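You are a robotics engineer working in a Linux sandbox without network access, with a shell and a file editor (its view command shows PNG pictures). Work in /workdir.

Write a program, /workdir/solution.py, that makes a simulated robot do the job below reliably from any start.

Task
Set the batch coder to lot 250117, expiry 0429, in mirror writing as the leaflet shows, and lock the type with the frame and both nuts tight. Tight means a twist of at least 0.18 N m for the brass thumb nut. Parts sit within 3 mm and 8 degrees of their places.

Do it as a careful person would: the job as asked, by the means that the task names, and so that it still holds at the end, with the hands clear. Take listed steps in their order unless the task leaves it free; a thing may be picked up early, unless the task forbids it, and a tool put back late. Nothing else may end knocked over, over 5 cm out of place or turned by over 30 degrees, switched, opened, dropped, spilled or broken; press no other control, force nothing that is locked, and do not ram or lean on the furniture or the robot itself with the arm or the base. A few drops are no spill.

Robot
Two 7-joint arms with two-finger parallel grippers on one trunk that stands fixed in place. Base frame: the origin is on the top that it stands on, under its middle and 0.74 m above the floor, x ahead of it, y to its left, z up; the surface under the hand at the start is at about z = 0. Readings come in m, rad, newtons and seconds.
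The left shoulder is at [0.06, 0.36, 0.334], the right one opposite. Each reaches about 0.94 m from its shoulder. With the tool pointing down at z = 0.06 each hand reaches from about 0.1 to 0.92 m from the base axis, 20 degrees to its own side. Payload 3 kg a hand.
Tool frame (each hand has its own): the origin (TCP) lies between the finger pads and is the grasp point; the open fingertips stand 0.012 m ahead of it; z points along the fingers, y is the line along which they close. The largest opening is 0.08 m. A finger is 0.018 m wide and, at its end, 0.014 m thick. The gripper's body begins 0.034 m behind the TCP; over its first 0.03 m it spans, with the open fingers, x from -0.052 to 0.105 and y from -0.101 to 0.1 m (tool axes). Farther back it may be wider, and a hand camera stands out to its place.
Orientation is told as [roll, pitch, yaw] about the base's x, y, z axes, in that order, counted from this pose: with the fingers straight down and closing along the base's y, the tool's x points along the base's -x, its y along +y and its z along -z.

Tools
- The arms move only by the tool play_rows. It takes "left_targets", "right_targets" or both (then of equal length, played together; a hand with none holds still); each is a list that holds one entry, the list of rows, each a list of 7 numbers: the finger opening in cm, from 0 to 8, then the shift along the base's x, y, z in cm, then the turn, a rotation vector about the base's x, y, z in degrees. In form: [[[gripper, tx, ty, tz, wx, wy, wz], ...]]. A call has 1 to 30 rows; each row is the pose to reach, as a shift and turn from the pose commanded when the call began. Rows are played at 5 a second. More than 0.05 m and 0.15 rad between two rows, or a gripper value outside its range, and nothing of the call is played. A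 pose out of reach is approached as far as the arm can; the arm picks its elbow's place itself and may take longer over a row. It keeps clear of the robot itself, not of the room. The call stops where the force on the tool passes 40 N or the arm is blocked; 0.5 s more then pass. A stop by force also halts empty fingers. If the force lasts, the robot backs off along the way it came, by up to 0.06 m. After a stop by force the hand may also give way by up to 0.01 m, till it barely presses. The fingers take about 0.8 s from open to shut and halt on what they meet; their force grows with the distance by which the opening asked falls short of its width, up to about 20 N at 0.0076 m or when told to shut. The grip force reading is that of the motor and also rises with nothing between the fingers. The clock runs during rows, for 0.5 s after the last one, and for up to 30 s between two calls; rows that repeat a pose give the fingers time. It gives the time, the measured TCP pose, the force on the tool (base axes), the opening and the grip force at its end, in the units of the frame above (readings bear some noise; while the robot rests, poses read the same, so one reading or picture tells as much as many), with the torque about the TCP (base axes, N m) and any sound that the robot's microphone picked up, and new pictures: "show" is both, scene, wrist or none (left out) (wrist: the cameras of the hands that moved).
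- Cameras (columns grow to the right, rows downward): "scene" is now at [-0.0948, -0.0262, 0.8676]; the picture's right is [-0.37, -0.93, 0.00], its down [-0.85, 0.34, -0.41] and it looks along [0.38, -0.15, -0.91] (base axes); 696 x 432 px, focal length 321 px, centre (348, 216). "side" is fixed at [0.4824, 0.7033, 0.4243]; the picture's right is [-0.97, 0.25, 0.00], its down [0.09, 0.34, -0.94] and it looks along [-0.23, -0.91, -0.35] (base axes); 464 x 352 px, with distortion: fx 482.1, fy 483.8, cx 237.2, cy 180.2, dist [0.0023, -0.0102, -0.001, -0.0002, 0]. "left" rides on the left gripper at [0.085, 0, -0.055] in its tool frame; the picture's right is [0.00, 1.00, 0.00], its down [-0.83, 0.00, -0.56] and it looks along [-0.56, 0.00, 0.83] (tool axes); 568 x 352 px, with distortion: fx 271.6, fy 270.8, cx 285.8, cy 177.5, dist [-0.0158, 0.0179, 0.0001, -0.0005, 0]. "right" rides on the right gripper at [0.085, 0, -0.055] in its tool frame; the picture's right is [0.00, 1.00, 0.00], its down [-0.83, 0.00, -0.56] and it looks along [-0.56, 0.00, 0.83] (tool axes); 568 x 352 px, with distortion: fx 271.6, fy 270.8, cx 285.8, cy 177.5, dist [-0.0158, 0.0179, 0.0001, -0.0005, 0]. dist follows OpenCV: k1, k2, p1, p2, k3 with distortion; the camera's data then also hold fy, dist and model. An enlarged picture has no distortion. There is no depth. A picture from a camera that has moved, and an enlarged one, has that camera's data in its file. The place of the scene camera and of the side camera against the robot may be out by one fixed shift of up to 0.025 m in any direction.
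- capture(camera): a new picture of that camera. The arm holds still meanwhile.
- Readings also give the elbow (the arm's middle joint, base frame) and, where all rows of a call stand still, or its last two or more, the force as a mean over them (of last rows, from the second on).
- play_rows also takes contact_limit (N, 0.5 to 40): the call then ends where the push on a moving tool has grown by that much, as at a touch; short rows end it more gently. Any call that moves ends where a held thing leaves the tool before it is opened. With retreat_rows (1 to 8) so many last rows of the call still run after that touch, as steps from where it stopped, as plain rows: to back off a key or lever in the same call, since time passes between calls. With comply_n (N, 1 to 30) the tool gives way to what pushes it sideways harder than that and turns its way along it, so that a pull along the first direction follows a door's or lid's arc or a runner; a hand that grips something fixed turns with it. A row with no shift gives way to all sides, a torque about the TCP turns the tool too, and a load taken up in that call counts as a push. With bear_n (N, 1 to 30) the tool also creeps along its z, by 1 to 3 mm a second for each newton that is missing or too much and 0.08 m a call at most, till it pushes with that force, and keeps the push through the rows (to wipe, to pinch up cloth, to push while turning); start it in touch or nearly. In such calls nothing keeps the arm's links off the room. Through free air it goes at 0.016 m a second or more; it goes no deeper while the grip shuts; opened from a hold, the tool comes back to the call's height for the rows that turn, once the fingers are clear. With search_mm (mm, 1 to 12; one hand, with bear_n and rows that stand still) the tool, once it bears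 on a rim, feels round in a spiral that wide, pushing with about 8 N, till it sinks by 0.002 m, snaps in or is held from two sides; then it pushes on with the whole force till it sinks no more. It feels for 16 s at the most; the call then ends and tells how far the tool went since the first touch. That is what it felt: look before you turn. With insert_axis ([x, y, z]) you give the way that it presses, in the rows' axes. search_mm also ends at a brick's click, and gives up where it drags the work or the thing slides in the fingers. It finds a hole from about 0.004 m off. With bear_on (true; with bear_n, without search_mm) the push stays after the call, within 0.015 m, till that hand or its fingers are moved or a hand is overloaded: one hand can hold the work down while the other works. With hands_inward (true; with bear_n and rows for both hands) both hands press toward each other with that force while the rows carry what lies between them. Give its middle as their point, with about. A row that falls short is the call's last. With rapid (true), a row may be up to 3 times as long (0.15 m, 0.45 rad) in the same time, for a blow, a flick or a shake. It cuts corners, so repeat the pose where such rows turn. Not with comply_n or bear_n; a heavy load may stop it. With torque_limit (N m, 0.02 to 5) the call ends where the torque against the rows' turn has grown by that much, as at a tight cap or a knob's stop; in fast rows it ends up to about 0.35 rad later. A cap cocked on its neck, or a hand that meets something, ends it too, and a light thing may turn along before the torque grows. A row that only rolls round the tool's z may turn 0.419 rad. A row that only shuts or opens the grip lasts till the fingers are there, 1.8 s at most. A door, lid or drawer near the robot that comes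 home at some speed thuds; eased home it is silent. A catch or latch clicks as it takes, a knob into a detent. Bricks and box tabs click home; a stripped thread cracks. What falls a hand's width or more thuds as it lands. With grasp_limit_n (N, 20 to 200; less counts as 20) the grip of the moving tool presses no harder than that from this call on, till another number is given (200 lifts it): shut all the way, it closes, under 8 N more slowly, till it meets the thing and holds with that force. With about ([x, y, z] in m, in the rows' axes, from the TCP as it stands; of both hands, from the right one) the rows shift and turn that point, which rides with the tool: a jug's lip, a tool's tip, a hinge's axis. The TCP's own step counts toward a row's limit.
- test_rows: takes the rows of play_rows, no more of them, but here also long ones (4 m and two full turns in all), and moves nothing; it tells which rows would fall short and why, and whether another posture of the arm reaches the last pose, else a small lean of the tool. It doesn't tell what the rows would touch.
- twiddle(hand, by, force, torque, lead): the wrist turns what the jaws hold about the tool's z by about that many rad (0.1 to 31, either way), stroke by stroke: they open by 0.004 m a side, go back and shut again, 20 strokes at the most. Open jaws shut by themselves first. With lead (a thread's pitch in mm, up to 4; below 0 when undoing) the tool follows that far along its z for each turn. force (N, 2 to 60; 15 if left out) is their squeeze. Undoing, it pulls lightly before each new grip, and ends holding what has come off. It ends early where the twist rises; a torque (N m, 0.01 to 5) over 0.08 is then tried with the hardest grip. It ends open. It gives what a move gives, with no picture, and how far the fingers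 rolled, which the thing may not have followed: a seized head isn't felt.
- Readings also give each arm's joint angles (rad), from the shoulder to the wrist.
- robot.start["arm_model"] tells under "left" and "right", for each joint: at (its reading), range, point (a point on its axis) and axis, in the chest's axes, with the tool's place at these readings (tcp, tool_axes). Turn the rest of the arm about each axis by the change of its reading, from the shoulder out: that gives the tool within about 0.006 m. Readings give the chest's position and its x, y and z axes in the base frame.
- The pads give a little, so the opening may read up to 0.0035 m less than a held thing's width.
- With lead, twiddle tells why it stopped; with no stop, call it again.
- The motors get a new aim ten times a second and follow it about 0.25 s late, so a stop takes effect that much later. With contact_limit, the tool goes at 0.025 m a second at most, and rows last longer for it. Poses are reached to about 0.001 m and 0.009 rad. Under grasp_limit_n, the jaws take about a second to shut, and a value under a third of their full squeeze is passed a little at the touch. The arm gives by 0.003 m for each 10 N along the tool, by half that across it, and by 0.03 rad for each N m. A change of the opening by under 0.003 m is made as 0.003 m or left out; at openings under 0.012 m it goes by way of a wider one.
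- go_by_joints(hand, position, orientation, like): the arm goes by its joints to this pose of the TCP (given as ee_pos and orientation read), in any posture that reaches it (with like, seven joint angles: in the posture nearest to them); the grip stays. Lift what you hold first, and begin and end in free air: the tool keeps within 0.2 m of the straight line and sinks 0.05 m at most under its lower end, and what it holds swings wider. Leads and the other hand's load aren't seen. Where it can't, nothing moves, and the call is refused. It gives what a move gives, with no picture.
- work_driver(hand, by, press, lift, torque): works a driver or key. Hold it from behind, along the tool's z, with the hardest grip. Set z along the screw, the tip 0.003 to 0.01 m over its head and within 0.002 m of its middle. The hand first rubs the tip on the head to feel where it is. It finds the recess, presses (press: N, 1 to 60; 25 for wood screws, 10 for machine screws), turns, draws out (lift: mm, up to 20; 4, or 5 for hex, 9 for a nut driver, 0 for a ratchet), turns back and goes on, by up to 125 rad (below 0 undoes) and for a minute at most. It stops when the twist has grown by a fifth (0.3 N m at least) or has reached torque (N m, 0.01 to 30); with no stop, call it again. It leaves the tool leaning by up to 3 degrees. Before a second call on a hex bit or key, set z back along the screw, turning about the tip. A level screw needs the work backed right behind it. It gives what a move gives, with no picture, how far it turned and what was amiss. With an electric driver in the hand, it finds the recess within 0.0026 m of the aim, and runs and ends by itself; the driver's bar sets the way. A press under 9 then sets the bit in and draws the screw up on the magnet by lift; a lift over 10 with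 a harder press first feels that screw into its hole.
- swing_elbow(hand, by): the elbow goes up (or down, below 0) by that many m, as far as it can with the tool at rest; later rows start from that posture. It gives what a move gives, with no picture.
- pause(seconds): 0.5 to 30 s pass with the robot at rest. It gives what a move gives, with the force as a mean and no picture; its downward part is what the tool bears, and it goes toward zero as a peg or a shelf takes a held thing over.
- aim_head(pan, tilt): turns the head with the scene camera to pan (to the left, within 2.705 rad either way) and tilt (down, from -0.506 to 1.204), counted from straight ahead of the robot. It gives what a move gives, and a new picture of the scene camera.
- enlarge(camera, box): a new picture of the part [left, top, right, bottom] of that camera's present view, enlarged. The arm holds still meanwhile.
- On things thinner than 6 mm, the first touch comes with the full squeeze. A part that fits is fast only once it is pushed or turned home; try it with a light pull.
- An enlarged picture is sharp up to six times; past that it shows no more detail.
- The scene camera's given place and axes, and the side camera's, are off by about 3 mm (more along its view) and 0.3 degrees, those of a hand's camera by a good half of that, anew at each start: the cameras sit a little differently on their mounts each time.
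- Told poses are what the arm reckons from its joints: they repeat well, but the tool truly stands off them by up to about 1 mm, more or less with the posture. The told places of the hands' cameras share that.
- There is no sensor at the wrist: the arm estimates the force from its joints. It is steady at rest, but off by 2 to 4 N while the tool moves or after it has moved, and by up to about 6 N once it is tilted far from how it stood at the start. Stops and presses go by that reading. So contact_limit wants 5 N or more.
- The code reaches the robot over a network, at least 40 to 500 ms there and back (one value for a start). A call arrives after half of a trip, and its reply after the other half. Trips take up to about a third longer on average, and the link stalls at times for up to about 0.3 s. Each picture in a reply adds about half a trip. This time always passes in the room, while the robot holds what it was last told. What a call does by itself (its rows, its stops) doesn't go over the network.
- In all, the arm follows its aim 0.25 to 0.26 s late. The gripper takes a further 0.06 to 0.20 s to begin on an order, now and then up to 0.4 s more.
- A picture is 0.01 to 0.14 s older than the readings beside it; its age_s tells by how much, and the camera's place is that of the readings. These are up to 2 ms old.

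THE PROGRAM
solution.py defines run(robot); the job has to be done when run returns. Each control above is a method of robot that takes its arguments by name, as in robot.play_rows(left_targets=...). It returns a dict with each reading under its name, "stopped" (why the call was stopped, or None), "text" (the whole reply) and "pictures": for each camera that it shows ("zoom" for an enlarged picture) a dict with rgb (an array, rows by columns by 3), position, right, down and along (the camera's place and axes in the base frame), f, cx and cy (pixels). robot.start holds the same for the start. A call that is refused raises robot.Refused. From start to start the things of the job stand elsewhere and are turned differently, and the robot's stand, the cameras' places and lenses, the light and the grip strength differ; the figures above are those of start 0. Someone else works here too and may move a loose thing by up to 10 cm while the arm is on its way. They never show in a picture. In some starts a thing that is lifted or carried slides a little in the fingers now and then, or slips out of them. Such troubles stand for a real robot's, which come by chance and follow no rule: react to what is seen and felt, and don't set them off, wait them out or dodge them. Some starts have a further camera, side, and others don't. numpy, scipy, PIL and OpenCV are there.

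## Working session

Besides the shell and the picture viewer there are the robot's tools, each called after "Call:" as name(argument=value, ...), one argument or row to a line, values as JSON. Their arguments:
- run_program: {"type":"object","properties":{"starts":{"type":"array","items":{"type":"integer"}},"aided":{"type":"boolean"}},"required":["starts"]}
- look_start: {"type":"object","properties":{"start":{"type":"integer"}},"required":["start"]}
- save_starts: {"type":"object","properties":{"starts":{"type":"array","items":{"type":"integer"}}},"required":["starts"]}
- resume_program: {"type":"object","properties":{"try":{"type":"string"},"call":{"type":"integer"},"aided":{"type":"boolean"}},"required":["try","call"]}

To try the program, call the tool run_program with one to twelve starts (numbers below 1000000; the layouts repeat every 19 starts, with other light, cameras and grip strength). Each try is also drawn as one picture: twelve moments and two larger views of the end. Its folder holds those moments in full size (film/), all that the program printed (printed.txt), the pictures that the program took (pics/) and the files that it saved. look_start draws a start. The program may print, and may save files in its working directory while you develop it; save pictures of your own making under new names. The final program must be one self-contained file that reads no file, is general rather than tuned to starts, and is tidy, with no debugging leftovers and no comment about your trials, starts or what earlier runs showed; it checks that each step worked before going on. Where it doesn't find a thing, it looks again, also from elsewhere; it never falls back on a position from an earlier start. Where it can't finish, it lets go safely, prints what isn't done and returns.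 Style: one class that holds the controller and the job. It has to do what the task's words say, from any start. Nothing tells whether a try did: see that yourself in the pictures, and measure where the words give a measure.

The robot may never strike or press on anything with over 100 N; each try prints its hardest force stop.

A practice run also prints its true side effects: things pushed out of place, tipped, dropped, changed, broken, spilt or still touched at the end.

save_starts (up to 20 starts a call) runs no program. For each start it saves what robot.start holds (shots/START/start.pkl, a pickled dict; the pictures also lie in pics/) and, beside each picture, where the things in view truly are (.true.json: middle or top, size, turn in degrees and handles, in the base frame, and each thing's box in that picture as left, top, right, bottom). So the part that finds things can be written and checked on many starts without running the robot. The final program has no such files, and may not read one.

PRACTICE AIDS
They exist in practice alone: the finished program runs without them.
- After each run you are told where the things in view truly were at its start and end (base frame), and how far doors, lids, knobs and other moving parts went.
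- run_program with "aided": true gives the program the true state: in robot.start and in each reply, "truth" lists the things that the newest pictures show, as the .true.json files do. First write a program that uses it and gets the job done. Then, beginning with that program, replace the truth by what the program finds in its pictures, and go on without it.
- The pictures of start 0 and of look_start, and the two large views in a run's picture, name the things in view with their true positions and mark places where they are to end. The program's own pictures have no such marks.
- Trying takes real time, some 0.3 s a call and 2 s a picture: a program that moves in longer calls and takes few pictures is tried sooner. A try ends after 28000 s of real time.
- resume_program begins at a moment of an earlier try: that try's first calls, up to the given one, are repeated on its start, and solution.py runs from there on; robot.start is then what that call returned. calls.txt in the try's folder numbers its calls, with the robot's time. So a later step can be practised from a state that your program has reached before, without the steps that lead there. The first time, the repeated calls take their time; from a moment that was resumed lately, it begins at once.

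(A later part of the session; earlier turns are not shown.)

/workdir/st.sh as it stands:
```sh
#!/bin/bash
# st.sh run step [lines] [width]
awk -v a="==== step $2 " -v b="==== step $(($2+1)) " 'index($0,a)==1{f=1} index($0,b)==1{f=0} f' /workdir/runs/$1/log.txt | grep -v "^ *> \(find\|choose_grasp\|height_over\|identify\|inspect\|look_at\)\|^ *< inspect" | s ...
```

```bash
cd /workdir; ./st.sh 035_start35 6 1,70 230; grep -n "force" runs/035_start35/log.txt | cut -c1-330 | head; grep "have" runs/035_start35/log.txt
```

```text
==== step 6 type 5, a 1 after call 159 cpu 17 16:53:16
 < choose_grasp <move left H[177.4 -186.9 13.3] y160.8 p0.0 o40 c11.5>
< find [<on its wide side None [182.6 -191.5 6.3] y-92 z139 l91 g0 s1.43>,<move left H[177.4 -186.9 13.3] y160.8 p0.0 o40 c11.5>]
 .161 245.0 l 14 [182.9 -190.5 75.5] [0.1 0.1 3.6] F [-0.8, 0.4, 0.6] Tz 0.22 w 40.1 0.2 q3 -0.1 q7 76 
 < identify <on its wide side None [182.2 -192.5 6.2] y-9 z139 l90 g0 s1.33>
< choose_grasp <move left H[177. -187.9 13.3] y160.5 p0.0 o40 c11.5>
> pick <on its wide side None [182.2 -192.5 6.2] y-9 z139 l90 g0 s1.33> <move left H[177. -187.9 13.3] y160.5 p0.0 o40 c11.5>
 .165 254.2 l 28 [176.3 -187.6 47.9] [-0.1 -0.2 160.2] F [0.0, 0.9, 1.1] Tz 0.13 w 40.1 0.0 q3 0.4 q7 -102 
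 .167 257.1 l 8 contac=9 [177. -187.2 12.9] [-0.1 -0.2 160.4] F [0.3, 1.8, 0.6] Tz 0.12 w 40.1 0.1 q3 0.4 q7 -100 
 .168 258.5 l 1 grasp_=50 [176.5 -187.2 12.8] [-0.1 -0.2 160.4] F [-2.1, 0.8, 0.5] Tz 0.17 w 16.3 45.0 q3 0.4 q7 -100 
 .169 259.5 l 1 [176.5 -187. 47.9] [-0.1 -0.1 160.4] F [0.6, 0.8, 0.1] Tz 0.0 w 16.3 45.0 q3 0.4 q7 -102 
< pick True
> put_down [P[335.9 -45.6 24.1] y-90.0 l0.0] False
 .171 264.5 l 17 [439.1 162.5 41.2] [0. -0.1 -90. ] F [-0.4, 0.0, -0.5] Tz 0.18 w 16.3 45.3 q3 0.0 q7 -60 
 .172 266.4 l 5 contac=7 [439.4 161.7 20.7] [0. -0.2 -90. ] F [-0.3, 0.0, 1.6] Tz 0.22 w 16.3 45.0 q3 0.0 q7 -60 
 > release 28.30 45
 .173 267.5 l 1 grasp_=50 [439. 162.1 20.6] [0. -0.1 -90. ] F [-0.4, 1.3, 1.0] Tz 0.19 w 23.3 0.1 q3 0.0 q7 -60 row 1 (left hand): the force on the tool passed its limit at 40 N (the readings are from after the 
 .174 268.7 l 2 [438.9 162. 65.4] [0. -0.1 -90. ] F [-0.4, -1.0, 0.4] Tz 0.04 w 28.3 0.1 q3 0.1 q7 -61 
 < choose_grasp <tilt left H[438.6 157.5 22.7] y-101.0 p40.0 o41 c1.8>
< find [<on its wide side None [439.4 168.3 14.5] y-90 z-90 l90 g8 s2.00>,<tilt left H[438.6 157.5 22.7] y-101.0 p40.0 o41 c1.8>]
 .176 274.5 l 19 [439.7 168.5 83.9] [-0.1 -0.1 134.9] F [-0.6, 1.7, -0.4] Tz 0.29 w 41.3 0.0 q3 0.4 q7 -188 
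 < identify <on its wide side None [440.2 169.3 13.9] y-139 z-90 l90 g8.02355 s1.31>
< choose_grasp <tilt left H[439.4 158.5 22.7] y-101.4 p40.0 o41 c1.8>
> pick <on its wide side None [440.2 169.3 13.9] y-139 z-90 l90 g8.02355 s1.31> <tilt left H[439.4 158.5 22.7] y-101.4 p40.0 o41 c1.8>
 .180 282.4 l 23 [439.2 159. 57.1] [0.3 40.2 -101.3] F [0.0, 0.9, 1.4] Tz 0.22 w 41.3 0.1 q3 -0.4 q7 -32 
 .182 285.3 l 8 contac=9 [439.6 158.8 23.5] [0.2 40.1 -101.5] F [-0.8, 0.0, 4.5] Tz 0.38 w 41.3 0.0 q3 -0.4 q7 -30 
 .183 286.7 l 1 grasp_=50 [439.3 158.3 23.4] [0.1 40. -101.5] F [-0.8, -0.5, 4.9] Tz 0.39 w 15.8 45.0 q3 -0.4 q7 -30 
 .184 287.9 l 1 [439.4 159.1 57.1] [0.1 40. -101.4] F [0.2, 1.2, 0.5] Tz 0.18 w 15.8 44.8 q3 -0.4 q7 -32 
< pick True
> put_down [P[335.9 -45.6 24.1] y-90.0 l0.0] True
 .186 292.8 l 17 [437.6 174.1 54.6] [-0.1 -33.1 -60. ] F [-1.7, -0.4, -0.3] Tz 0.29 w 15.8 45.0 q3 0.1 q7 -155 
 .187 294.7 l 5 contac=7 [436.3 173.3 39. ] [-0.1 -33. -60.1] F [-1.4, -0.1, 0.8] Tz 0.38 w 15.8 45.5 q3 0.1 q7 -158 row 5 (left hand): the force on the tool changed by as much as was asked; the commanded pose now li 
 > release 27.80 45
 .188 295.9 l 1 grasp_=50 [436.3 173.3 38.9] [-0.1 -33. -60. ] F [-1.6, 0.0, 0.5] Tz 0.39 w 27.8 0.0 q3 0.1 q7 -158 
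 .189 297.2 l 2 [436.5 173.7 84.1] [-0.1 -33. -60.1] F [-3.3, 0.4, -0.6] Tz 0.28 w 27.8 0.0 q3 0.1 q7 -146 
 < choose_grasp <fit left H[439.4 168.3 37. ] y-60.0 p0.0 o34 c0.1>
< find [<upright None [439.4 168.3 20.5] y-60 z-60 l0 g8 s2.00>,<fit left H[439.4 168.3 37. ] y-60.0 p0.0 o34 c0.1>]
 .191 300.7 l 7 [439.6 168.7 89.4] [0.2 0. -59.9] F [0.5, 0.2, 0.2] Tz 0.1 w 33.8 0.1 q3 -0.4 q7 -41 
 < identify <upright 9 [436.6 173. 19.7] y120 z-58 l0 g8.02355 s1.64>
 > survey [[..],[..]]
 .195 305.9 l 13 [430.3 171.2 279.3] [0.1 25.1 0.2] F [0.4, 2.8, 0.4] Tz 0.33 w 79.9 0.1 q3 -0.5 q7 21 
 .198 308.6 l 5 [359.6 251. 269. ] [0.2 34.9 -0.2] F [-0.3, 1.9, 1.1] Tz 0.16 w 79.9 0.0 q3 -0.6 q7 18 
 .200 310.3 l 1 [359.8 250.6 269.1] [0.3 34.9 -0.2] F [-0.5, 2.0, 1.1] Tz 0.17 w 79.9 0.1 q3 -0.6 q7 18 
 .201 312.7 l HOP hand=left [399.4 320.8 659.3] [-0.3 -0.1 0. ] F [-1.5, 1.7, 0.2] Tz 0.1 w 79.9 0.1 q3 0.0 q7 6 
 .203 314.1 l 1 [399.6 320.5 659.1] [-0.2 0. -0.1] F [-1.3, 1.5, 0.1] Tz 0.11 w 79.9 0.1 q3 -0.0 q7 6 
 .205 318.3 r 12 [430.6 -170.1 281.4] [-0.2 25. -0.2] F [0.1, -0.1, -1.4] Tz 0.09 w 79.9 0.0 q3 0.1 q7 19 
 .208 321.1 r 5 [360.9 -250.8 272. ] [0. 34.9 -0.2] F [0.5, 0.9, -2.0] Tz 0.15 w 79.9 0.1 q3 0.0 q7 11 
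 > survey [..]
 .211 324.3 r 7 [330.9 -60.2 231.6] [0. 30. 0.1] F [0.3, 0.4, -1.9] Tz -0.03 w 79.9 0.0 q3 0.3 q7 29 
 .214 327.2 r 6 [501.1 -100.7 241.8] [0. 30. 0.1] F [-0.1, 1.1, -1.7] Tz 0.03 w 79.9 0.0 q3 0.2 q7 23 
 .217 330.7 r 8 [471. -350.6 261.5] [0.1 30. 0.1] F [-0.4, 0.4, -1.9] Tz 0.04 w 79.9 0.2 q3 -0.0 q7 1 
 .220 333.5 r 5 [380.3 -360.5 251.3] [0.3 39.9 0.3] F [0.4, 0.9, -1.6] Tz 0.09 w 79.9 0.1 q3 -0.1 q7 0 
 .223 337.7 r 12 [400.6 -320.5 662.1] [-0.2 -0.2 0. ] F [-1.0, 0.8, -0.8] Tz 0.03 w 79.9 0.0 q3 0.0 q7 7 
 .225 341.7 l 14 [329.4 60.6 229.4] [0.3 30.2 -0.1] F [0.0, 2.6, 2.0] Tz 0.31 w 79.9 0.0 q3 0.4 q7 28 
 .228 344.8 l 6 [500.4 101.2 239.1] [0.3 30. 0.3] F [-0.4, 1.2, 0.5] Tz 0.15 w 79.9 0.1 q3 0.3 q7 24 
 .231 348.3 l 8 [470.1 350.9 259.1] [0.2 30. 0.3] F [-1.2, 2.6, 0.7] Tz 0.24 w 79.9 0.1 q3 0.1 q7 1 
 .234 351.0 l 5 [379.9 361.3 249.3] [0.1 39.8 0.1] F [-0.6, 3.3, 1.3] Tz 0.36 w 79.9 0.0 q3 0.1 q7 -0 
 ! RuntimeError('none is to be seen that the hands can get at')
> recover
 .236 352.7 l 1 grasp_=50 [380.1 361.1 249.4] [0.1 39.8 0.1] F [-0.5, 3.4, 1.2] Tz 0.35 w 79.9 0.0 q3 0.1 q7 -0 
 .237 353.7 l 1 [380.1 361.1 249.4] [0.1 39.8 0.1] F [-0.6, 3.3, 1.2] Tz 0.36 w 79.9 0.1 q3 0.1 q7 -0 
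 .239 356.3 l 7 [429.6 170.7 279.7] [-0.1 25.3 -0.2] F [-0.8, 2.9, 0.6] Tz 0.26 w 79.9 0.0 q3 0.3 q7 18 
 .242 359.1 l 5 [359.7 250.8 269.1] [-0.2 34.8 -0.2] F [1.0, 1.3, 0.2] Tz 0.2 w 79.9 0.0 q3 0.2 q7 10 
 .245 363.0 l 11 [399.3 321.2 659.5] [0.1 -0.1 -0.1] F [-0.3, 0.9, 0.1] Tz 0.1 w 79.9 0.1 q3 0.1 q7 5 
 .247 366.7 r 12 [430.9 -170.5 280.9] [0.1 25.2 -0.1] F [-0.5, 0.0, -0.8] Tz 0.12 w 79.9 0.1 q3 0.2 q7 18 
 .250 369.5 r 5 [361.5 -250.9 271.8] [0.4 35.1 0.1] F [0.2, 0.7, -0.9] Tz 0.16 w 79.9 0.1 q3 0.1 q7 10 
 > look_over [..]
 > locate_holder [..]
 > locate_frame [..]
 > survey [[..],[..]]
246:  .173 267.5 l 1 grasp_=50 [439.  162.1  20.6] [  0.   -0.1 -90. ] F [-0.4, 1.3, 1.0] Tz 0.19 w 23.3 0.1 q3 0.0 q7 -60   row 1 (left hand): the force on the tool passed its limit at 40 N (the readings are from after the  
267: .187 294.7 l 5 contac=7 [436.3 173.3  39. ] [ -0.1 -33.  -60.1] F [-1.4, -0.1, 0.8] Tz 0.38 w 15.8 45.5 q3 0.1 q7 -158   row 5 (left hand): the force on the tool changed by as much as was asked; the commanded pose now li 
  have <upright 8 [ 284.4 -284.4   20.3] y-93 z29 l0 g8.02355 s1.67>
  have <upright 2 [285.3  44.   20.2] y126 z138 l0 g8.02355 s1.63>
  have <upright 3 [ 344.2 -238.5   20.3] y-88 z-173 l1 g8.02355 s1.67>
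  have <upright 1 [346.2 133.8  20.2] y-81 z144 l0 g8.02355 s1.61>
  have <upright 5 [ 390.2 -371.4   20.1] y68 z-121 l0 g8.02355 s1.66>
  have <upright 4 [ 396.1 -193.6   20.3] y133 z-165 l0 g8.02355 s1.57>
  have <upright 0 [404.1  43.9  20.3] y-93 z125 l0 g8.02355 s1.65>
  have <nut None [466.7 109.8  14.3] y-0 z-113 l1 g8.02355 s1.39>
  have <nut None [ 470.8 -239.4   14. ] y0 z9 l1 g8.02355 s1.28>
  have <on its wide side None [ 182.6 -191.5    6.3] y-92 z139 l91 g0 s1.43>
  have <upright 2 [ 205.6 -135.2   20.3] y20 z-4 l0 g8.02355 s1.65>
  have <upright 7 [ 216.5 -379.7   20.1] y61 z172 l1 g8.02355 s1.65>
  have <upright 0 [483.  186.8  20.5] y64 z112 l0 g8.02355 s1.67>
```

```bash
cd /workdir; ./st.sh 035_start39 6 1,80 230
```

```text
==== step 6 type 5, a 1 after call 343 cpu 53 16:59:27
 < choose_grasp <move left H[458.7 235.7 17.9] y179.9 p30.0 o34 c12.9>
< find [<on its wide side None [461.2 235.7 6.2] y73 z-0 l90 g0 s1.33>,<move left H[458.7 235.7 17.9] y179.9 p30.0 o34 c12.9>]
 .345 520.0 l 14 [461.8 236. 76. ] [-0.1 0.3 0.1] F [-0.2, 0.7, -2.0] Tz 0.15 w 34.2 0.2 q3 -0.3 q7 8 
 < identify <on its wide side None [466. 235. 5.3] y-161 z-0 l91 g0 s1.12>
< choose_grasp <move left H[461.4 235. 18.2] y-0.1 p-20.0 o34 c11.6>
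> pick <on its wide side None [466. 235. 5.3] y-161 z-0 l91 g0 s1.12> <move left H[461.4 235. 18.2] y-0.1 p-20.0 o34 c11.6>
 .349 523.7 l 5 [461.8 234.5 53.4] [0.1 -20. -0.4] F [-0.8, 0.9, -0.2] Tz 0.13 w 34.2 0.0 q3 -0.5 q7 28 
 .351 526.2 l 8 contac=9 [462.3 234.6 17.9] [0.1 -20. -0.4] F [-0.1, 1.4, -0.5] Tz 0.11 w 34.2 0.0 q3 -0.4 q7 30 
 .352 527.3 l 1 grasp_=50 [462.3 234.7 18. ] [0.1 -20. -0.4] F [-0.1, 1.4, -0.3] Tz 0.12 w 21.3 24.1 q3 -0.4 q7 30 
 .353 528.1 l 1 [462.3 234.9 52.8] [0. -19.9 -0.4] F [0.4, 2.1, -1.8] Tz 0.27 w 21.3 24.0 q3 -0.4 q7 28 
< pick True
> put_down [P[285.5 105.6 24.1] y-90.1 l0.0] False
 .354 531.6 l 3 [462.2 234.8 144.4] [0.1 -20. -0.3] F [-0.8, 0.3, -1.9] Tz 0.03 w 21.3 23.8 q3 -1.6 q7 0 
 .refused go_by_joints it found no way there; nothing moved
 .355 532.7 l 1 [462.2 234.7 144.3] [0.1 -20. -0.4] F [-0.9, 1.0, -2.0] Tz 0.03 w 21.3 24.6 q3 -1.6 q7 0 
 .refused go_by_joints it found no way there; nothing moved
 !go failed H[406.4 340.8 47.1] y-120.0 p-20.0
 .356 534.7 l 1 [462.2 234.7 144.3] [0.1 -20. -0.4] F [-0.9, 0.9, -2.0] Tz 0.03 w 21.3 24.3 q3 -1.6 q7 0 
 .refused go_by_joints it found no way there; nothing moved
 .357 535.8 l 1 [462.2 234.7 144.3] [0.1 -20. -0.4] F [-0.9, 1.0, -2.0] Tz 0.02 w 21.3 23.9 q3 -1.6 q7 0 
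 .refused go_by_joints it found no way there; nothing moved
 !go failed H[406.3 355.8 47.1] y-120.0 p-20.0
 .358 537.5 l 1 [462.2 234.7 144.3] [0.1 -20. -0.4] F [-0.9, 0.9, -2.0] Tz 0.02 w 21.3 24.2 q3 -1.6 q7 0 
 .refused go_by_joints it found no way there; nothing moved
 .359 538.6 l 1 [462.2 234.7 144.3] [0.1 -20. -0.4] F [-0.9, 0.9, -2.0] Tz 0.02 w 21.3 23.8 q3 -1.6 q7 0 
 .refused go_by_joints it found no way there; nothing moved
 !go failed H[378.2 294. 47.1] y-150.0 p-20.0
 .360 539.9 l 1 [462.2 234.7 144.3] [0.1 -20. -0.4] F [-0.9, 0.9, -2.0] Tz 0.03 w 21.3 24.0 q3 -1.6 q7 0 
 .refused go_by_joints it found no way there; nothing moved
 .361 541.0 l 1 [462.3 235. 144.9] [0.1 -20. -0.4] F [0.1, 0.7, -1.3] Tz 0.07 w 21.3 23.7 q3 -1.6 q7 0 
 .refused go_by_joints it found no way there; nothing moved
 !go failed H[388.9 371.3 47.1] y-90.0 p-20.0
 .362 542.6 l 1 [462.2 234.9 144.9] [0.1 -20. -0.4] F [0.2, 0.6, -1.3] Tz 0.06 w 21.3 24.4 q3 -1.6 q7 0 
 .refused go_by_joints it found no way there; nothing moved
 .363 543.7 l 1 [462.2 234.9 144.9] [0.1 -20. -0.4] F [0.1, 0.5, -1.3] Tz 0.08 w 21.3 23.6 q3 -1.6 q7 0 
 .refused go_by_joints it found no way there; nothing moved
 !go failed H[388.9 386.3 47.1] y-90.0 p-20.0
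 .364 545.4 l 1 [462.2 234.9 144.9] [0.1 -20. -0.4] F [0.2, 0.5, -1.3] Tz 0.06 w 21.3 24.0 q3 -1.6 q7 0 
 .refused go_by_joints it found no way there; nothing moved
 .365 546.5 l 1 [462.2 234.9 144.9] [0.1 -20. -0.4] F [0.1, 0.6, -1.3] Tz 0.09 w 21.3 24.7 q3 -1.6 q7 0 
 .refused go_by_joints it found no way there; nothing moved
 !go failed H[376.6 280.6 47.1] y-120.0 p-20.0
 .366 547.8 l 1 [462.2 234.9 144.9] [0.1 -20. -0.4] F [0.2, 0.6, -1.3] Tz 0.08 w 21.3 24.5 q3 -1.6 q7 0 
 .refused go_by_joints it found no way there; nothing moved
 .367 548.8 l 1 [462.2 234.9 144.9] [0.1 -20. -0.4] F [0.1, 0.5, -1.3] Tz 0.09 w 21.3 24.2 q3 -1.6 q7 0 
 .refused go_by_joints it found no way there; nothing moved
 !go failed H[378.3 279. 47.1] y-150.0 p-20.0
 .368 550.2 l 1 [462.2 234.9 144.9] [0.1 -20. -0.4] F [0.2, 0.5, -1.3] Tz 0.06 w 21.3 24.2 q3 -1.6 q7 0 
 .refused go_by_joints it found no way there; nothing moved
 .369 551.3 l 1 [462.2 234.9 144.9] [0.1 -20. -0.4] F [0.1, 0.5, -1.3] Tz 0.07 w 21.3 23.7 q3 -1.6 q7 0 
 .refused go_by_joints it found no way there; nothing moved
 !go failed H[374. 356.3 47.1] y-90.0 p-20.0
 ! RuntimeError('there is no room to put it down')
> recover
 .370 552.3 l 1 [462.2 234.9 144.9] [0.1 -20. -0.4] F [0.2, 0.5, -1.3] Tz 0.07 w 21.3 23.1 q3 -1.6 q7 0 
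 > put_down
 .371 553.2 l 1 [462.2 234.9 144.9] [0.1 -20. -0.4] F [0.1, 0.5, -1.3] Tz 0.09 w 21.3 23.9 q3 -1.6 q7 0 
 .refused go_by_joints it found no way there; nothing moved
 .372 554.3 l 1 [462.2 234.9 144.9] [0.1 -20. -0.4] F [0.1, 0.5, -1.2] Tz 0.09 w 21.3 24.1 q3 -1.6 q7 0 
 .refused go_by_joints it found no way there; nothing moved
 !go failed H[417.2 265.9 47.1] y-60.0 p-20.0
 .374 556.8 l 6 [415.7 259.9 46.9] [0.1 -20.2 29.9] F [-0.6, 0.9, 0.5] Tz 0.02 w 21.3 24.3 q3 -0.5 q7 35 
 .375 558.4 l 5 contac=7 [416.2 259.4 26.2] [-0.3 -20.2 30.5] F [-0.7, 0.1, 0.7] Tz 0.19 w 21.3 24.3 q3 -0.4 q7 39 
 > release 33.30 45
 .376 559.5 l 1 grasp_=50 [416.2 259.4 26.2] [-0.3 -20.2 30.5] F [-0.7, 0.1, 0.7] Tz 0.19 w 33.3 0.1 q3 -0.4 q7 39 
 .377 560.6 l 2 [415.8 258.9 71.3] [0. -20.1 30.2] F [0.6, 0.7, -2.8] Tz 0.08 w 33.3 0.0 q3 -0.8 q7 30 
 .378 562.0 l 2 [416.5 259.6 145. ] [-0.1 -20. 30.2] F [0.0, 1.2, -1.9] Tz -0.04 w 80.1 0.0 q3 -1.7 q7 23 
 .379 565.9 l HOP hand=left [430.4 169.6 279.6] [-0.3 25.2 -0.1] F [0.2, 0.8, -2.1] Tz 0.42 w 80.1 0.0 q3 -0.0 q7 19 
 .381 567.0 l 1 [430.3 169.6 279.4] [-0.3 25.2 -0.1] F [0.1, 0.7, -2.2] Tz 0.42 w 80.1 0.0 q3 -0.0 q7 19 
 .384 569.1 l 5 [360.4 250.1 269.1] [-0.1 34.8 -0.1] F [0.9, 0.5, -1.4] Tz 0.08 w 80.1 0.0 q3 -0.1 q7 13 
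 .387 572.4 l 11 [400.3 320.4 659.4] [0. 0.1 0.2] F [-1.9, 0.2, -0.2] Tz 0.1 w 80.1 0.0 q3 -0.1 q7 10 
 .389 576.0 r 12 [429.3 -170.5 281.1] [0.1 25.1 0. ] F [-0.2, -0.5, 0.8] Tz 0.13 w 79.5 0.0 q3 0.2 q7 18 
 .392 578.1 r 5 [359.4 -250.9 271.6] [0. 35. -0.1] F [-1.5, 1.1, 0.3] Tz 0.12 w 79.5 0.0 q3 0.1 q7 10 
 > look_over [..]
 > locate_holder [..]
 > locate_frame [..]
 > survey [[..],[..]]
 .395 583.1 r 5 [429.4 -170.1 280.7] [-0.1 25.1 -0.1] F [-1.9, 0.4, 0.2] Tz 0.03 w 79.5 0.0 q3 0.2 q7 18 
 .398 585.4 r 5 [359.6 -250.7 270.7] [0.2 34.8 0.2] F [-0.9, 0.8, -1.0] Tz 0.07 w 79.5 0.1 q3 0.1 q7 10 
```

```bash
cd /workdir; grep -c "HOP" runs/03[3-7]*/log.txt; grep -c "refused go_by" runs/03[0-7]*/log.txt; grep -h "HOP" runs/03[3-5]*/log.txt | awk '{for(i=1;i<=NF;i++) if($i=="w") print $(i+1), $(i+2)}' | awk '$2>5' | wc -l; grep -n "no way is free" runs/035_start39/log.txt | head -3; ./st.sh 035_start39 11 1,45 200
```

```text
runs/033_start1/log.txt:14
runs/033_start9/log.txt:5
runs/034_start20/log.txt:154
runs/034_start28/log.txt:18
runs/035_start19/log.txt:20
runs/035_start35/log.txt:6
runs/035_start39/log.txt:28
runs/035_start47/log.txt:15
runs/037_start39/log.txt:6
runs/037_start47/log.txt:3
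runs/030_start0/log.txt:0
runs/030_start1/log.txt:0
runs/031_start1/log.txt:0
runs/032_start9/log.txt:0
runs/033_start1/log.txt:4
runs/033_start9/log.txt:1
runs/034_start20/log.txt:11
runs/034_start28/log.txt:4
runs/035_start19/log.txt:11
runs/035_start35/log.txt:0
runs/035_start39/log.txt:23
runs/035_start47/log.txt:0
runs/037_start39/log.txt:0
runs/037_start47/log.txt:0
11
==== step 11 type 10, a 9 after call 548 cpu 82 17:06:27
 < choose_grasp <fit left H[160.6 -69.1 36.5] y113.4 p0.0 o34 c2.8>
< find [<upright 9 [160.6 -69.2 20. ] y113 z70 l0 g8.00446 s1.64>,<fit left H[160.6 -69.1 36.5] y113.4 p0.0 o34 c2.8>]
 .549 790.0 r 2 [254. 87.8 146.2] [0.1 -0.5 90.1] F [0.0, 0.9, -1.5] Tz -0.01 w 19.2 0.0 q3 0.2 q7 -22 
 .550 792.7 r HOP hand=right [399.4 -321.1 661.9] [0. 0. 0.1] F [0.4, 0.0, -1.3] Tz -0.03 w 19.2 0.1 q3 0.0 q7 6 
 .552 793.9 r 1 [399.1 -321.2 661.1] [0.1 -0.1 0. ] F [0.6, 0.3, -0.7] Tz 0.0 w 19.2 0.2 q3 0.0 q7 6 
 .554 801.0 l 30 [176.1 -43.9 127.7] [-0.2 -0.1 128.9] F [0.4, -0.3, -0.3] Tz 0.14 w 34.2 0.1 q3 -0.1 q7 -157 
 .555 802.2 l 3 [161.4 -69.7 89.6] [-0.1 0.2 113.3] F [-0.4, 0.2, 0.5] Tz 0.18 w 34.2 0.1 q3 -0.0 q7 -170 
 < identify <upright 9 [158.6 -69.9 20. ] y113 z114 l1 g8.00663 s1.62>
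< choose_grasp <fit left H[158.6 -69.8 36.5] y113.1 p0.0 o34 c2.2>
> pick <upright 9 [158.6 -69.9 20. ] y113 z114 l1 g8.00663 s1.62> <fit left H[158.6 -69.8 36.5] y113.1 p0.0 o34 c2.2>
 .559 805.2 l 3 [159. -70.1 70.2] [-0.1 0.1 113.3] F [-1.2, 0.1, 0.7] Tz 0.09 w 34.2 0.0 q3 -0.1 q7 -171 
 .561 807.6 l 7 contac=9 [158.5 -70.1 36.2] [-0.1 0.1 113.3] F [0.8, 0.4, 0.5] Tz 0.15 w 34.2 0.0 q3 -0.0 q7 -171 
 .562 808.9 l 1 grasp_=50 [158.6 -70. 36.1] [-0.1 0.1 113.3] F [0.7, 0.4, 0.4] Tz 0.19 w 16.2 24.1 q3 -0.0 q7 -171 
 .563 809.8 l 1 [159.2 -69.6 71.3] [-0.1 0.1 113.3] F [-0.4, -0.6, -0.4] Tz 0.25 w 16.2 24.0 q3 -0.0 q7 -171 
< pick True
.565 816.7 l 30 [385. 153.7 239.4] [0.2 -0.1 -16.3] F [-0.9, -0.2, -0.3] Tz 0.04 w 16.2 24.2 q3 -0.2 q7 20 
.566 818.0 l 3 [400.7 169.2 249.5] [0.1 -0.1 -0.3] F [-1.0, 0.5, -1.0] Tz 0.2 w 16.2 23.9 q3 -0.2 q7 32 
!go failed H[254.5 105.9 97.9] y-90.1 p-0.0
> recover
 .567 818.9 l 1 [400.7 169.2 249.4] [0.1 0. -0.4] F [-1.0, 0.5, -1.0] Tz 0.21 w 16.2 23.9 q3 -0.2 q7 32 
 > put_down
 .569 821.2 l 7 [420.5 261.4 56.8] [0.1 -0.3 -29.9] F [0.3, -0.7, 0.4] Tz 0.18 w 16.2 23.9 q3 -0.2 q7 -27 
 .570 823.2 l 5 contac=7 [420.1 261.7 35.9] [0.1 -0.2 -29.9] F [-0.9, 1.7, 0.0] Tz 0.37 w 16.2 24.4 q3 -0.1 q7 -30 row 5 (left hand): the force on the tool changed by as much as was asked; the command
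 > release 28.20 45
 .571 824.2 l 1 grasp_=50 [420.1 261.7 35.9] [0.1 -0.2 -29.9] F [-0.9, 1.4, -0.4] Tz 0.36 w 28.2 0.1 q3 -0.1 q7 -30 
 .572 825.3 l 2 [420.1 260.9 80.8] [0.1 -0.3 -29.9] F [-0.3, -0.2, -1.6] Tz 0.18 w 28.2 0.1 q3 -0.4 q7 -21 
 .574 828.0 l 9 [430.7 169.6 279.2] [0. 25.1 -0.2] F [-0.5, 0.9, -0.2] Tz 0.22 w 79.8 0.1 q3 -0.3 q7 20 
 .577 830.0 l 5 [360.4 249.3 269.8] [-0.1 35.3 0.2] F [-1.1, 0.4, -1.0] Tz 0.25 w 79.8 0.1 q3 -0.4 q7 16 
 .580 833.3 l 11 [400.5 319.4 659.6] [-0.1 0.3 -0.2] F [0.6, 0.9, -1.6] Tz 0.12 w 79.8 0.1 q3 -0.3 q7 17 
 .582 837.2 r 12 [429.7 -170.2 281.9] [0. 25.2 0. ] F [-1.2, 1.3, -0.7] Tz 0.05 w 79.8 0.0 q3 0.2 q7 18 
 .585 839.2 r 5 [359.1 -251. 271.5] [0.2 35. 0.1] F [-0.7, 0.9, -1.1] Tz 0.09 w 79.8 0.2 q3 0.1 q7 10 
 > look_over [..]
 > locate_holder [..]
 > locate_frame [..]
 > survey [[..],[..]]
 .588 844.7 r 5 [429.8 -170.6 280.9] [0. 25.1 0. ] F [-0.4, 0.8, -1.0] Tz 0.01 w 79.8 0.0 q3 0.2 q7 18 
 .591 846.9 r 5 [359.1 -250.6 270.9] [-0.1 34.9 -0.1] F [-0.6, 1.7, -0.2] Tz 0.2 w 79.8 0.1 q3 0.1 q7 11 
 .594 850.2 r 11 [399.1 -320.7 661.8] [-0.2 -0.3 -0.1] F [0.1, 0.5, -1.0] Tz 0.01 w 79.8 0.0 q3 0.0 q7 6 
 .596 853.5 l 12 [430.9 169.9 279.3] [0.4 24.7 0.3] F [0.5, 0.5, 0.8] Tz 0.4 w 79.8 0.0 q3 -0.3 q7 21 
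 .599 855.6 l 5 [360.6 250.1 269.5] [-0.1 34.8 0. ] F [-0.2, 0.3, -0.9] Tz 0.25 w 79.8 0.0 q3 -0.3 q7 16 
 < choose_grasp <fit left H[419.5 261.5 37. ] y-30.0 p0.0 o34 c2.3>
< find [<upright 9 [419.5 261.5 20.5] y-30 z150 l0 g8 s2.00>,<fit left H[419.5 261.5 37. ] y-30.0 p0.0 o34 c2.3>]
 .602 860.3 l 11 [420.7 261. 89.7] [0. 0. -29.9] F [-0.8, 0.8, -0.4] Tz 0.23 w 33.6 0.0 q3 -0.4 q7 -18 
 < identify <upright 9 [419.7 261.9 19.7] y-30 z-36 l1 g8.00489 s1.64>
```

```bash
cd /workdir; cat devlib.py | head -40; cat /tmp/t9b.py; grep -n "go failed" runs/035_start39/log.txt | tail -8; grep -n -B3 "refused go_by" runs/035_start19/log.txt | cut -c1-170 | head -50
```

```text
import sys, pickle, json, glob
_src=''.join(open(f).read() for f in sorted(glob.glob('/workdir/src/*.py')))
exec(compile(_src,'lib','exec'))
np.set_printoptions(precision=2,suppress=True,linewidth=170)
PARTS = dict(TYPE=TYPE, NUT=NUT, FRAME=FRAME, TRAYS=TRAYS, LEAFLET=LEAFLET)
def mkview(p,corr=np.eye(4),blockers=()):
    v=lens_of(p); v.told=v.pose; v.pose=v.pose@corr; v.rgb=p['rgb']; v.smooth=cv2.GaussianBlur(np.float32(p['rgb']),(0,0),0.7); v.blockers=list(blockers); return v
def draw(view,items,blockers=(),scale=1):
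    im=cv2.resize(np.ascontiguousarray(view.rgb[:,:,::-1]),None,fx=scale,fy=scale,interpolation=cv2.INTER_CUBIC)
    for part,pose in items:
        pt,_,_=visible_edges(view,part,pose,blockers)
        for u in project(view,pt): cv2.circle(im,tuple(int(round(x*16)) for x in (u+.5)*scale-.5),12,(0,0,255) if part is not TYPE else (0,255,0),-1,cv2.LINE_AA,4)
    return np.ascontiguousarray(im[::-1,::-1])
def truth_pose(t,z): return at(t['centre'][0]*1000,t['centre'][1]*1000,z)@turn(Z,t['yaw'])
class U(pickle.Unpickler):
    def persistent_load(s, k): return PARTS[k]
def run_dir(n): return glob.glob('/workdir/runs/%s*'%n)[0]
def load_view(run,n):
    d=run_dir(run); v=[v for v in pickle.load(open(d+'/views.pkl','rb')) if v.n==n][0]
    allv=[x.n for x in pickle.load(open(d+'/views.pkl','rb'))]
    f=sorted(glob.glob(d+'/pics/*zoom.png'))[allv.index(n)]
    v.rgb=cv2.imread(f)[:,:,::-1].copy(); v.smooth=cv2.GaussianBlur(np.float32(v.rgb),(0,0),0.7); return v
import sys,time; sys.path.insert(0,'/workdir')
from devlib import *
def show(run,step,sel,goalk,dx=0):
    calls,state=U(open('/workdir/runs/%s/state%02d.pkl'%(run,step),'rb')).load()
    job=BatchCoder.__new__(BatchCoder); vars(job).update(state)
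    for a in (job.arm,job.other): a.barred=[]
    for t in [t for t in job.things if sel(t)]:
      t.pose=at(dx)@t.pose
      print(t.stance,t.figure,middle(t.part,t.pose)); t0=time.time()
      for g in itertools.islice(ranked_grasps(t,[job.holder@POCKETS[goalk].pose],job.obstacles(but=t),(job.arm,job.other)),5):
        print('  ',g.use,g.arm.hand,place(g.pose).round(1),'y%d p%d c%.1f m%d w%d o%d'%(yaw_of(g.pose)%360,round(upright_pitch(inverse(g.pose))),g.cost,g.margin,g.width,g.opening),'%.1fs'%(time.time()-t0))
for dx in (0,-1.5):
  show('034_start28',11,lambda t:'side' in t.stance,9,dx)
  show('034_start20',5,lambda t:t.figure=='1' or 'side' in t.stance,3,dx)
564: !go failed H[388.9 386.3  47.1] y-90.0 p-20.0
569: !go failed H[376.6 280.6  47.1] y-120.0 p-20.0
574: !go failed H[378.3 279.   47.1] y-150.0 p-20.0
579: !go failed H[374.  356.3  47.1] y-90.0 p-20.0
588:  !go failed H[417.2 265.9  47.1] y-60.0 p-20.0
859:!go failed H[254.5 105.9  97.9] y-90.1 p-0.0
900:!go failed H[252.8 106.1  98. ] y-90.0 p-0.0
941:!go failed H[253. 106.  98.] y-90.0 p-0.0
264-> pick <on its wide side 1 [183.4 102.9   5. ] y-26 z154 l92 g0 s1.55> <tilt right H[173.3 108.   14.3] y153.6 p46.0 o27 c3.1>
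265- .199 253.4 r 11  [ 400.5 -169.7  251.3] [-0.2  0.2  0. ] F [-1.1, 0.3, 0.2] Tz -0.08 w 27.2 0.0 q3 -0.1 q7 31   
266- .200 254.4 r 1  [ 400.5 -169.5  251.2] [-0.3  0.1  0. ] F [-1.1, 0.1, 0.1] Tz -0.09 w 27.2 0.1 q3 -0.1 q7 31   
267: .refused go_by_joints it found no way there; nothing moved
--
397-< find [<upright 7 [ 216.9 -398.6   20.1] y37 z164 l0 g8.0151 s1.68>,<fit left H[ 216.9 -398.5   36.6] y-165.5 p0.0 o37 c8.7>]
398-> inspect <upright 7 [ 216.9 -398.6   20.1] y37 z164 l0 g8.0151 s1.68> <fit left H[ 216.9 -398.5   36.6] y-165.5 p0.0 o37 c8.7>
399- .294 379.7 l 2  [288.8 -44.7 144.5] [  0.    0.  -93.5] F [-0.7, 0.0, 0.4] Tz -0.1 w 37.1 0.0 q3 -0.1 q7 -34   
400: .refused go_by_joints it found no way there; nothing moved
401- .296 383.6 l 14  [399.6 170.  249.6] [ 0.3 -0.1  0.1] F [-1.4, -0.2, 2.0] Tz 0.02 w 37.1 0.0 q3 -0.3 q7 36   
402- .297 384.5 l 1  [399.6 169.7 249.5] [ 0.3 -0.1  0. ] F [-1.4, -0.2, 1.9] Tz 0.02 w 37.1 0.1 q3 -0.3 q7 36   
403: .refused go_by_joints it found no way there; nothing moved
404- !go failed H[ 216.9 -398.6   90.1] y-165.5 p0.0
405- .298 385.6 l 1  [399.6 169.7 249.5] [ 0.3 -0.1  0. ] F [-1.4, -0.2, 1.9] Tz 0.02 w 37.1 0.1 q3 -0.3 q7 36   
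406: .refused go_by_joints it found no way there; nothing moved
407- .300 387.2 l 3  [399.7 169.9 249.4] [-0.1  0.2  0. ] F [-1.2, 0.2, 1.2] Tz 0.04 w 37.1 0.1 q3 -0.3 q7 35   
408- .301 388.2 l 1  [399.6 169.9 249.3] [-0.1  0.2  0. ] F [-1.2, 0.3, 1.2] Tz 0.04 w 37.1 0.1 q3 -0.3 q7 35   
409: .refused go_by_joints it found no way there; nothing moved
410- !go failed H[ 216.9 -398.6   90.1] y149.5 p0.0
411- .302 389.3 l 1  [399.6 169.9 249.3] [-0.1  0.2  0. ] F [-1.3, 0.2, 1.2] Tz 0.04 w 37.1 0.0 q3 -0.3 q7 35   
412: .refused go_by_joints it found no way there; nothing moved
413- .304 390.9 l 3  [399.6 169.9 249.3] [-0.1  0.2  0. ] F [-1.3, 0.2, 1.3] Tz 0.04 w 37.1 0.0 q3 -0.3 q7 35   
414- .305 391.9 l 1  [399.6 169.9 249.3] [-0.1  0.2  0. ] F [-1.2, 0.2, 1.2] Tz 0.03 w 37.1 0.1 q3 -0.3 q7 35   
415: .refused go_by_joints it found no way there; nothing moved
416- !go failed H[ 216.9 -398.6  130.1] y-165.5 p0.0
417- .306 393.0 l 1  [399.6 169.9 249.3] [-0.1  0.2  0. ] F [-1.3, 0.2, 1.2] Tz 0.04 w 37.1 0.0 q3 -0.3 q7 35   
418: .refused go_by_joints it found no way there; nothing moved
419- .308 394.6 l 3  [399.7 169.9 249.3] [-0.1  0.2  0. ] F [-1.3, 0.2, 1.2] Tz 0.03 w 37.1 0.0 q3 -0.3 q7 35   
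420- .309 395.5 l 1  [399.7 169.9 249.3] [-0.1  0.2  0. ] F [-1.3, 0.2, 1.2] Tz 0.03 w 37.1 0.0 q3 -0.3 q7 35   
421: .refused go_by_joints it found no way there; nothing moved
--
441-> inspect <upright 7 [ 218.9 -398.7   19.8] y36 z-138 l0 g8.01669 s1.64> <move left H[ 220.5 -397.5   35.9] y-143.9 p-20.0 o34 c11.5>
442- .test row 13 (row 13:  the other arm; short by 0.027 m and 0.14 rad; no clear posture  from here; it does with the tool turned by [-0.262, 0.035, 0.0] rad about the 
443- .321 411.2 l 1  [399.8 170.1 249. ] [-0.1  0.   0.1] F [-0.5, -2.0, 1.6] Tz 0.03 w 34.2 0.0 q3 0.0 q7 28   
444: .refused go_by_joints it found no way there; nothing moved
445- .323 412.8 l 3  [399.6 170.3 249.9] [-0.1  0.   0.1] F [-0.2, -0.5, 0.7] Tz 0.01 w 34.2 0.1 q3 0.0 q7 28   
446- .test row 13 (row 13:  the other arm; short by 0.027 m and 0.14 rad; no clear posture  from here; it does with the tool turned by [-0.262, 0.035, 0.0] rad about the 
447- .325 413.9 l 1  [399.6 170.3 249.9] [-0.1  0.   0.1] F [-0.2, -0.4, 0.6] Tz 0.01 w 34.2 0.1 q3 0.0 q7 28   
448: .refused go_by_joints it found no way there; nothing moved
```

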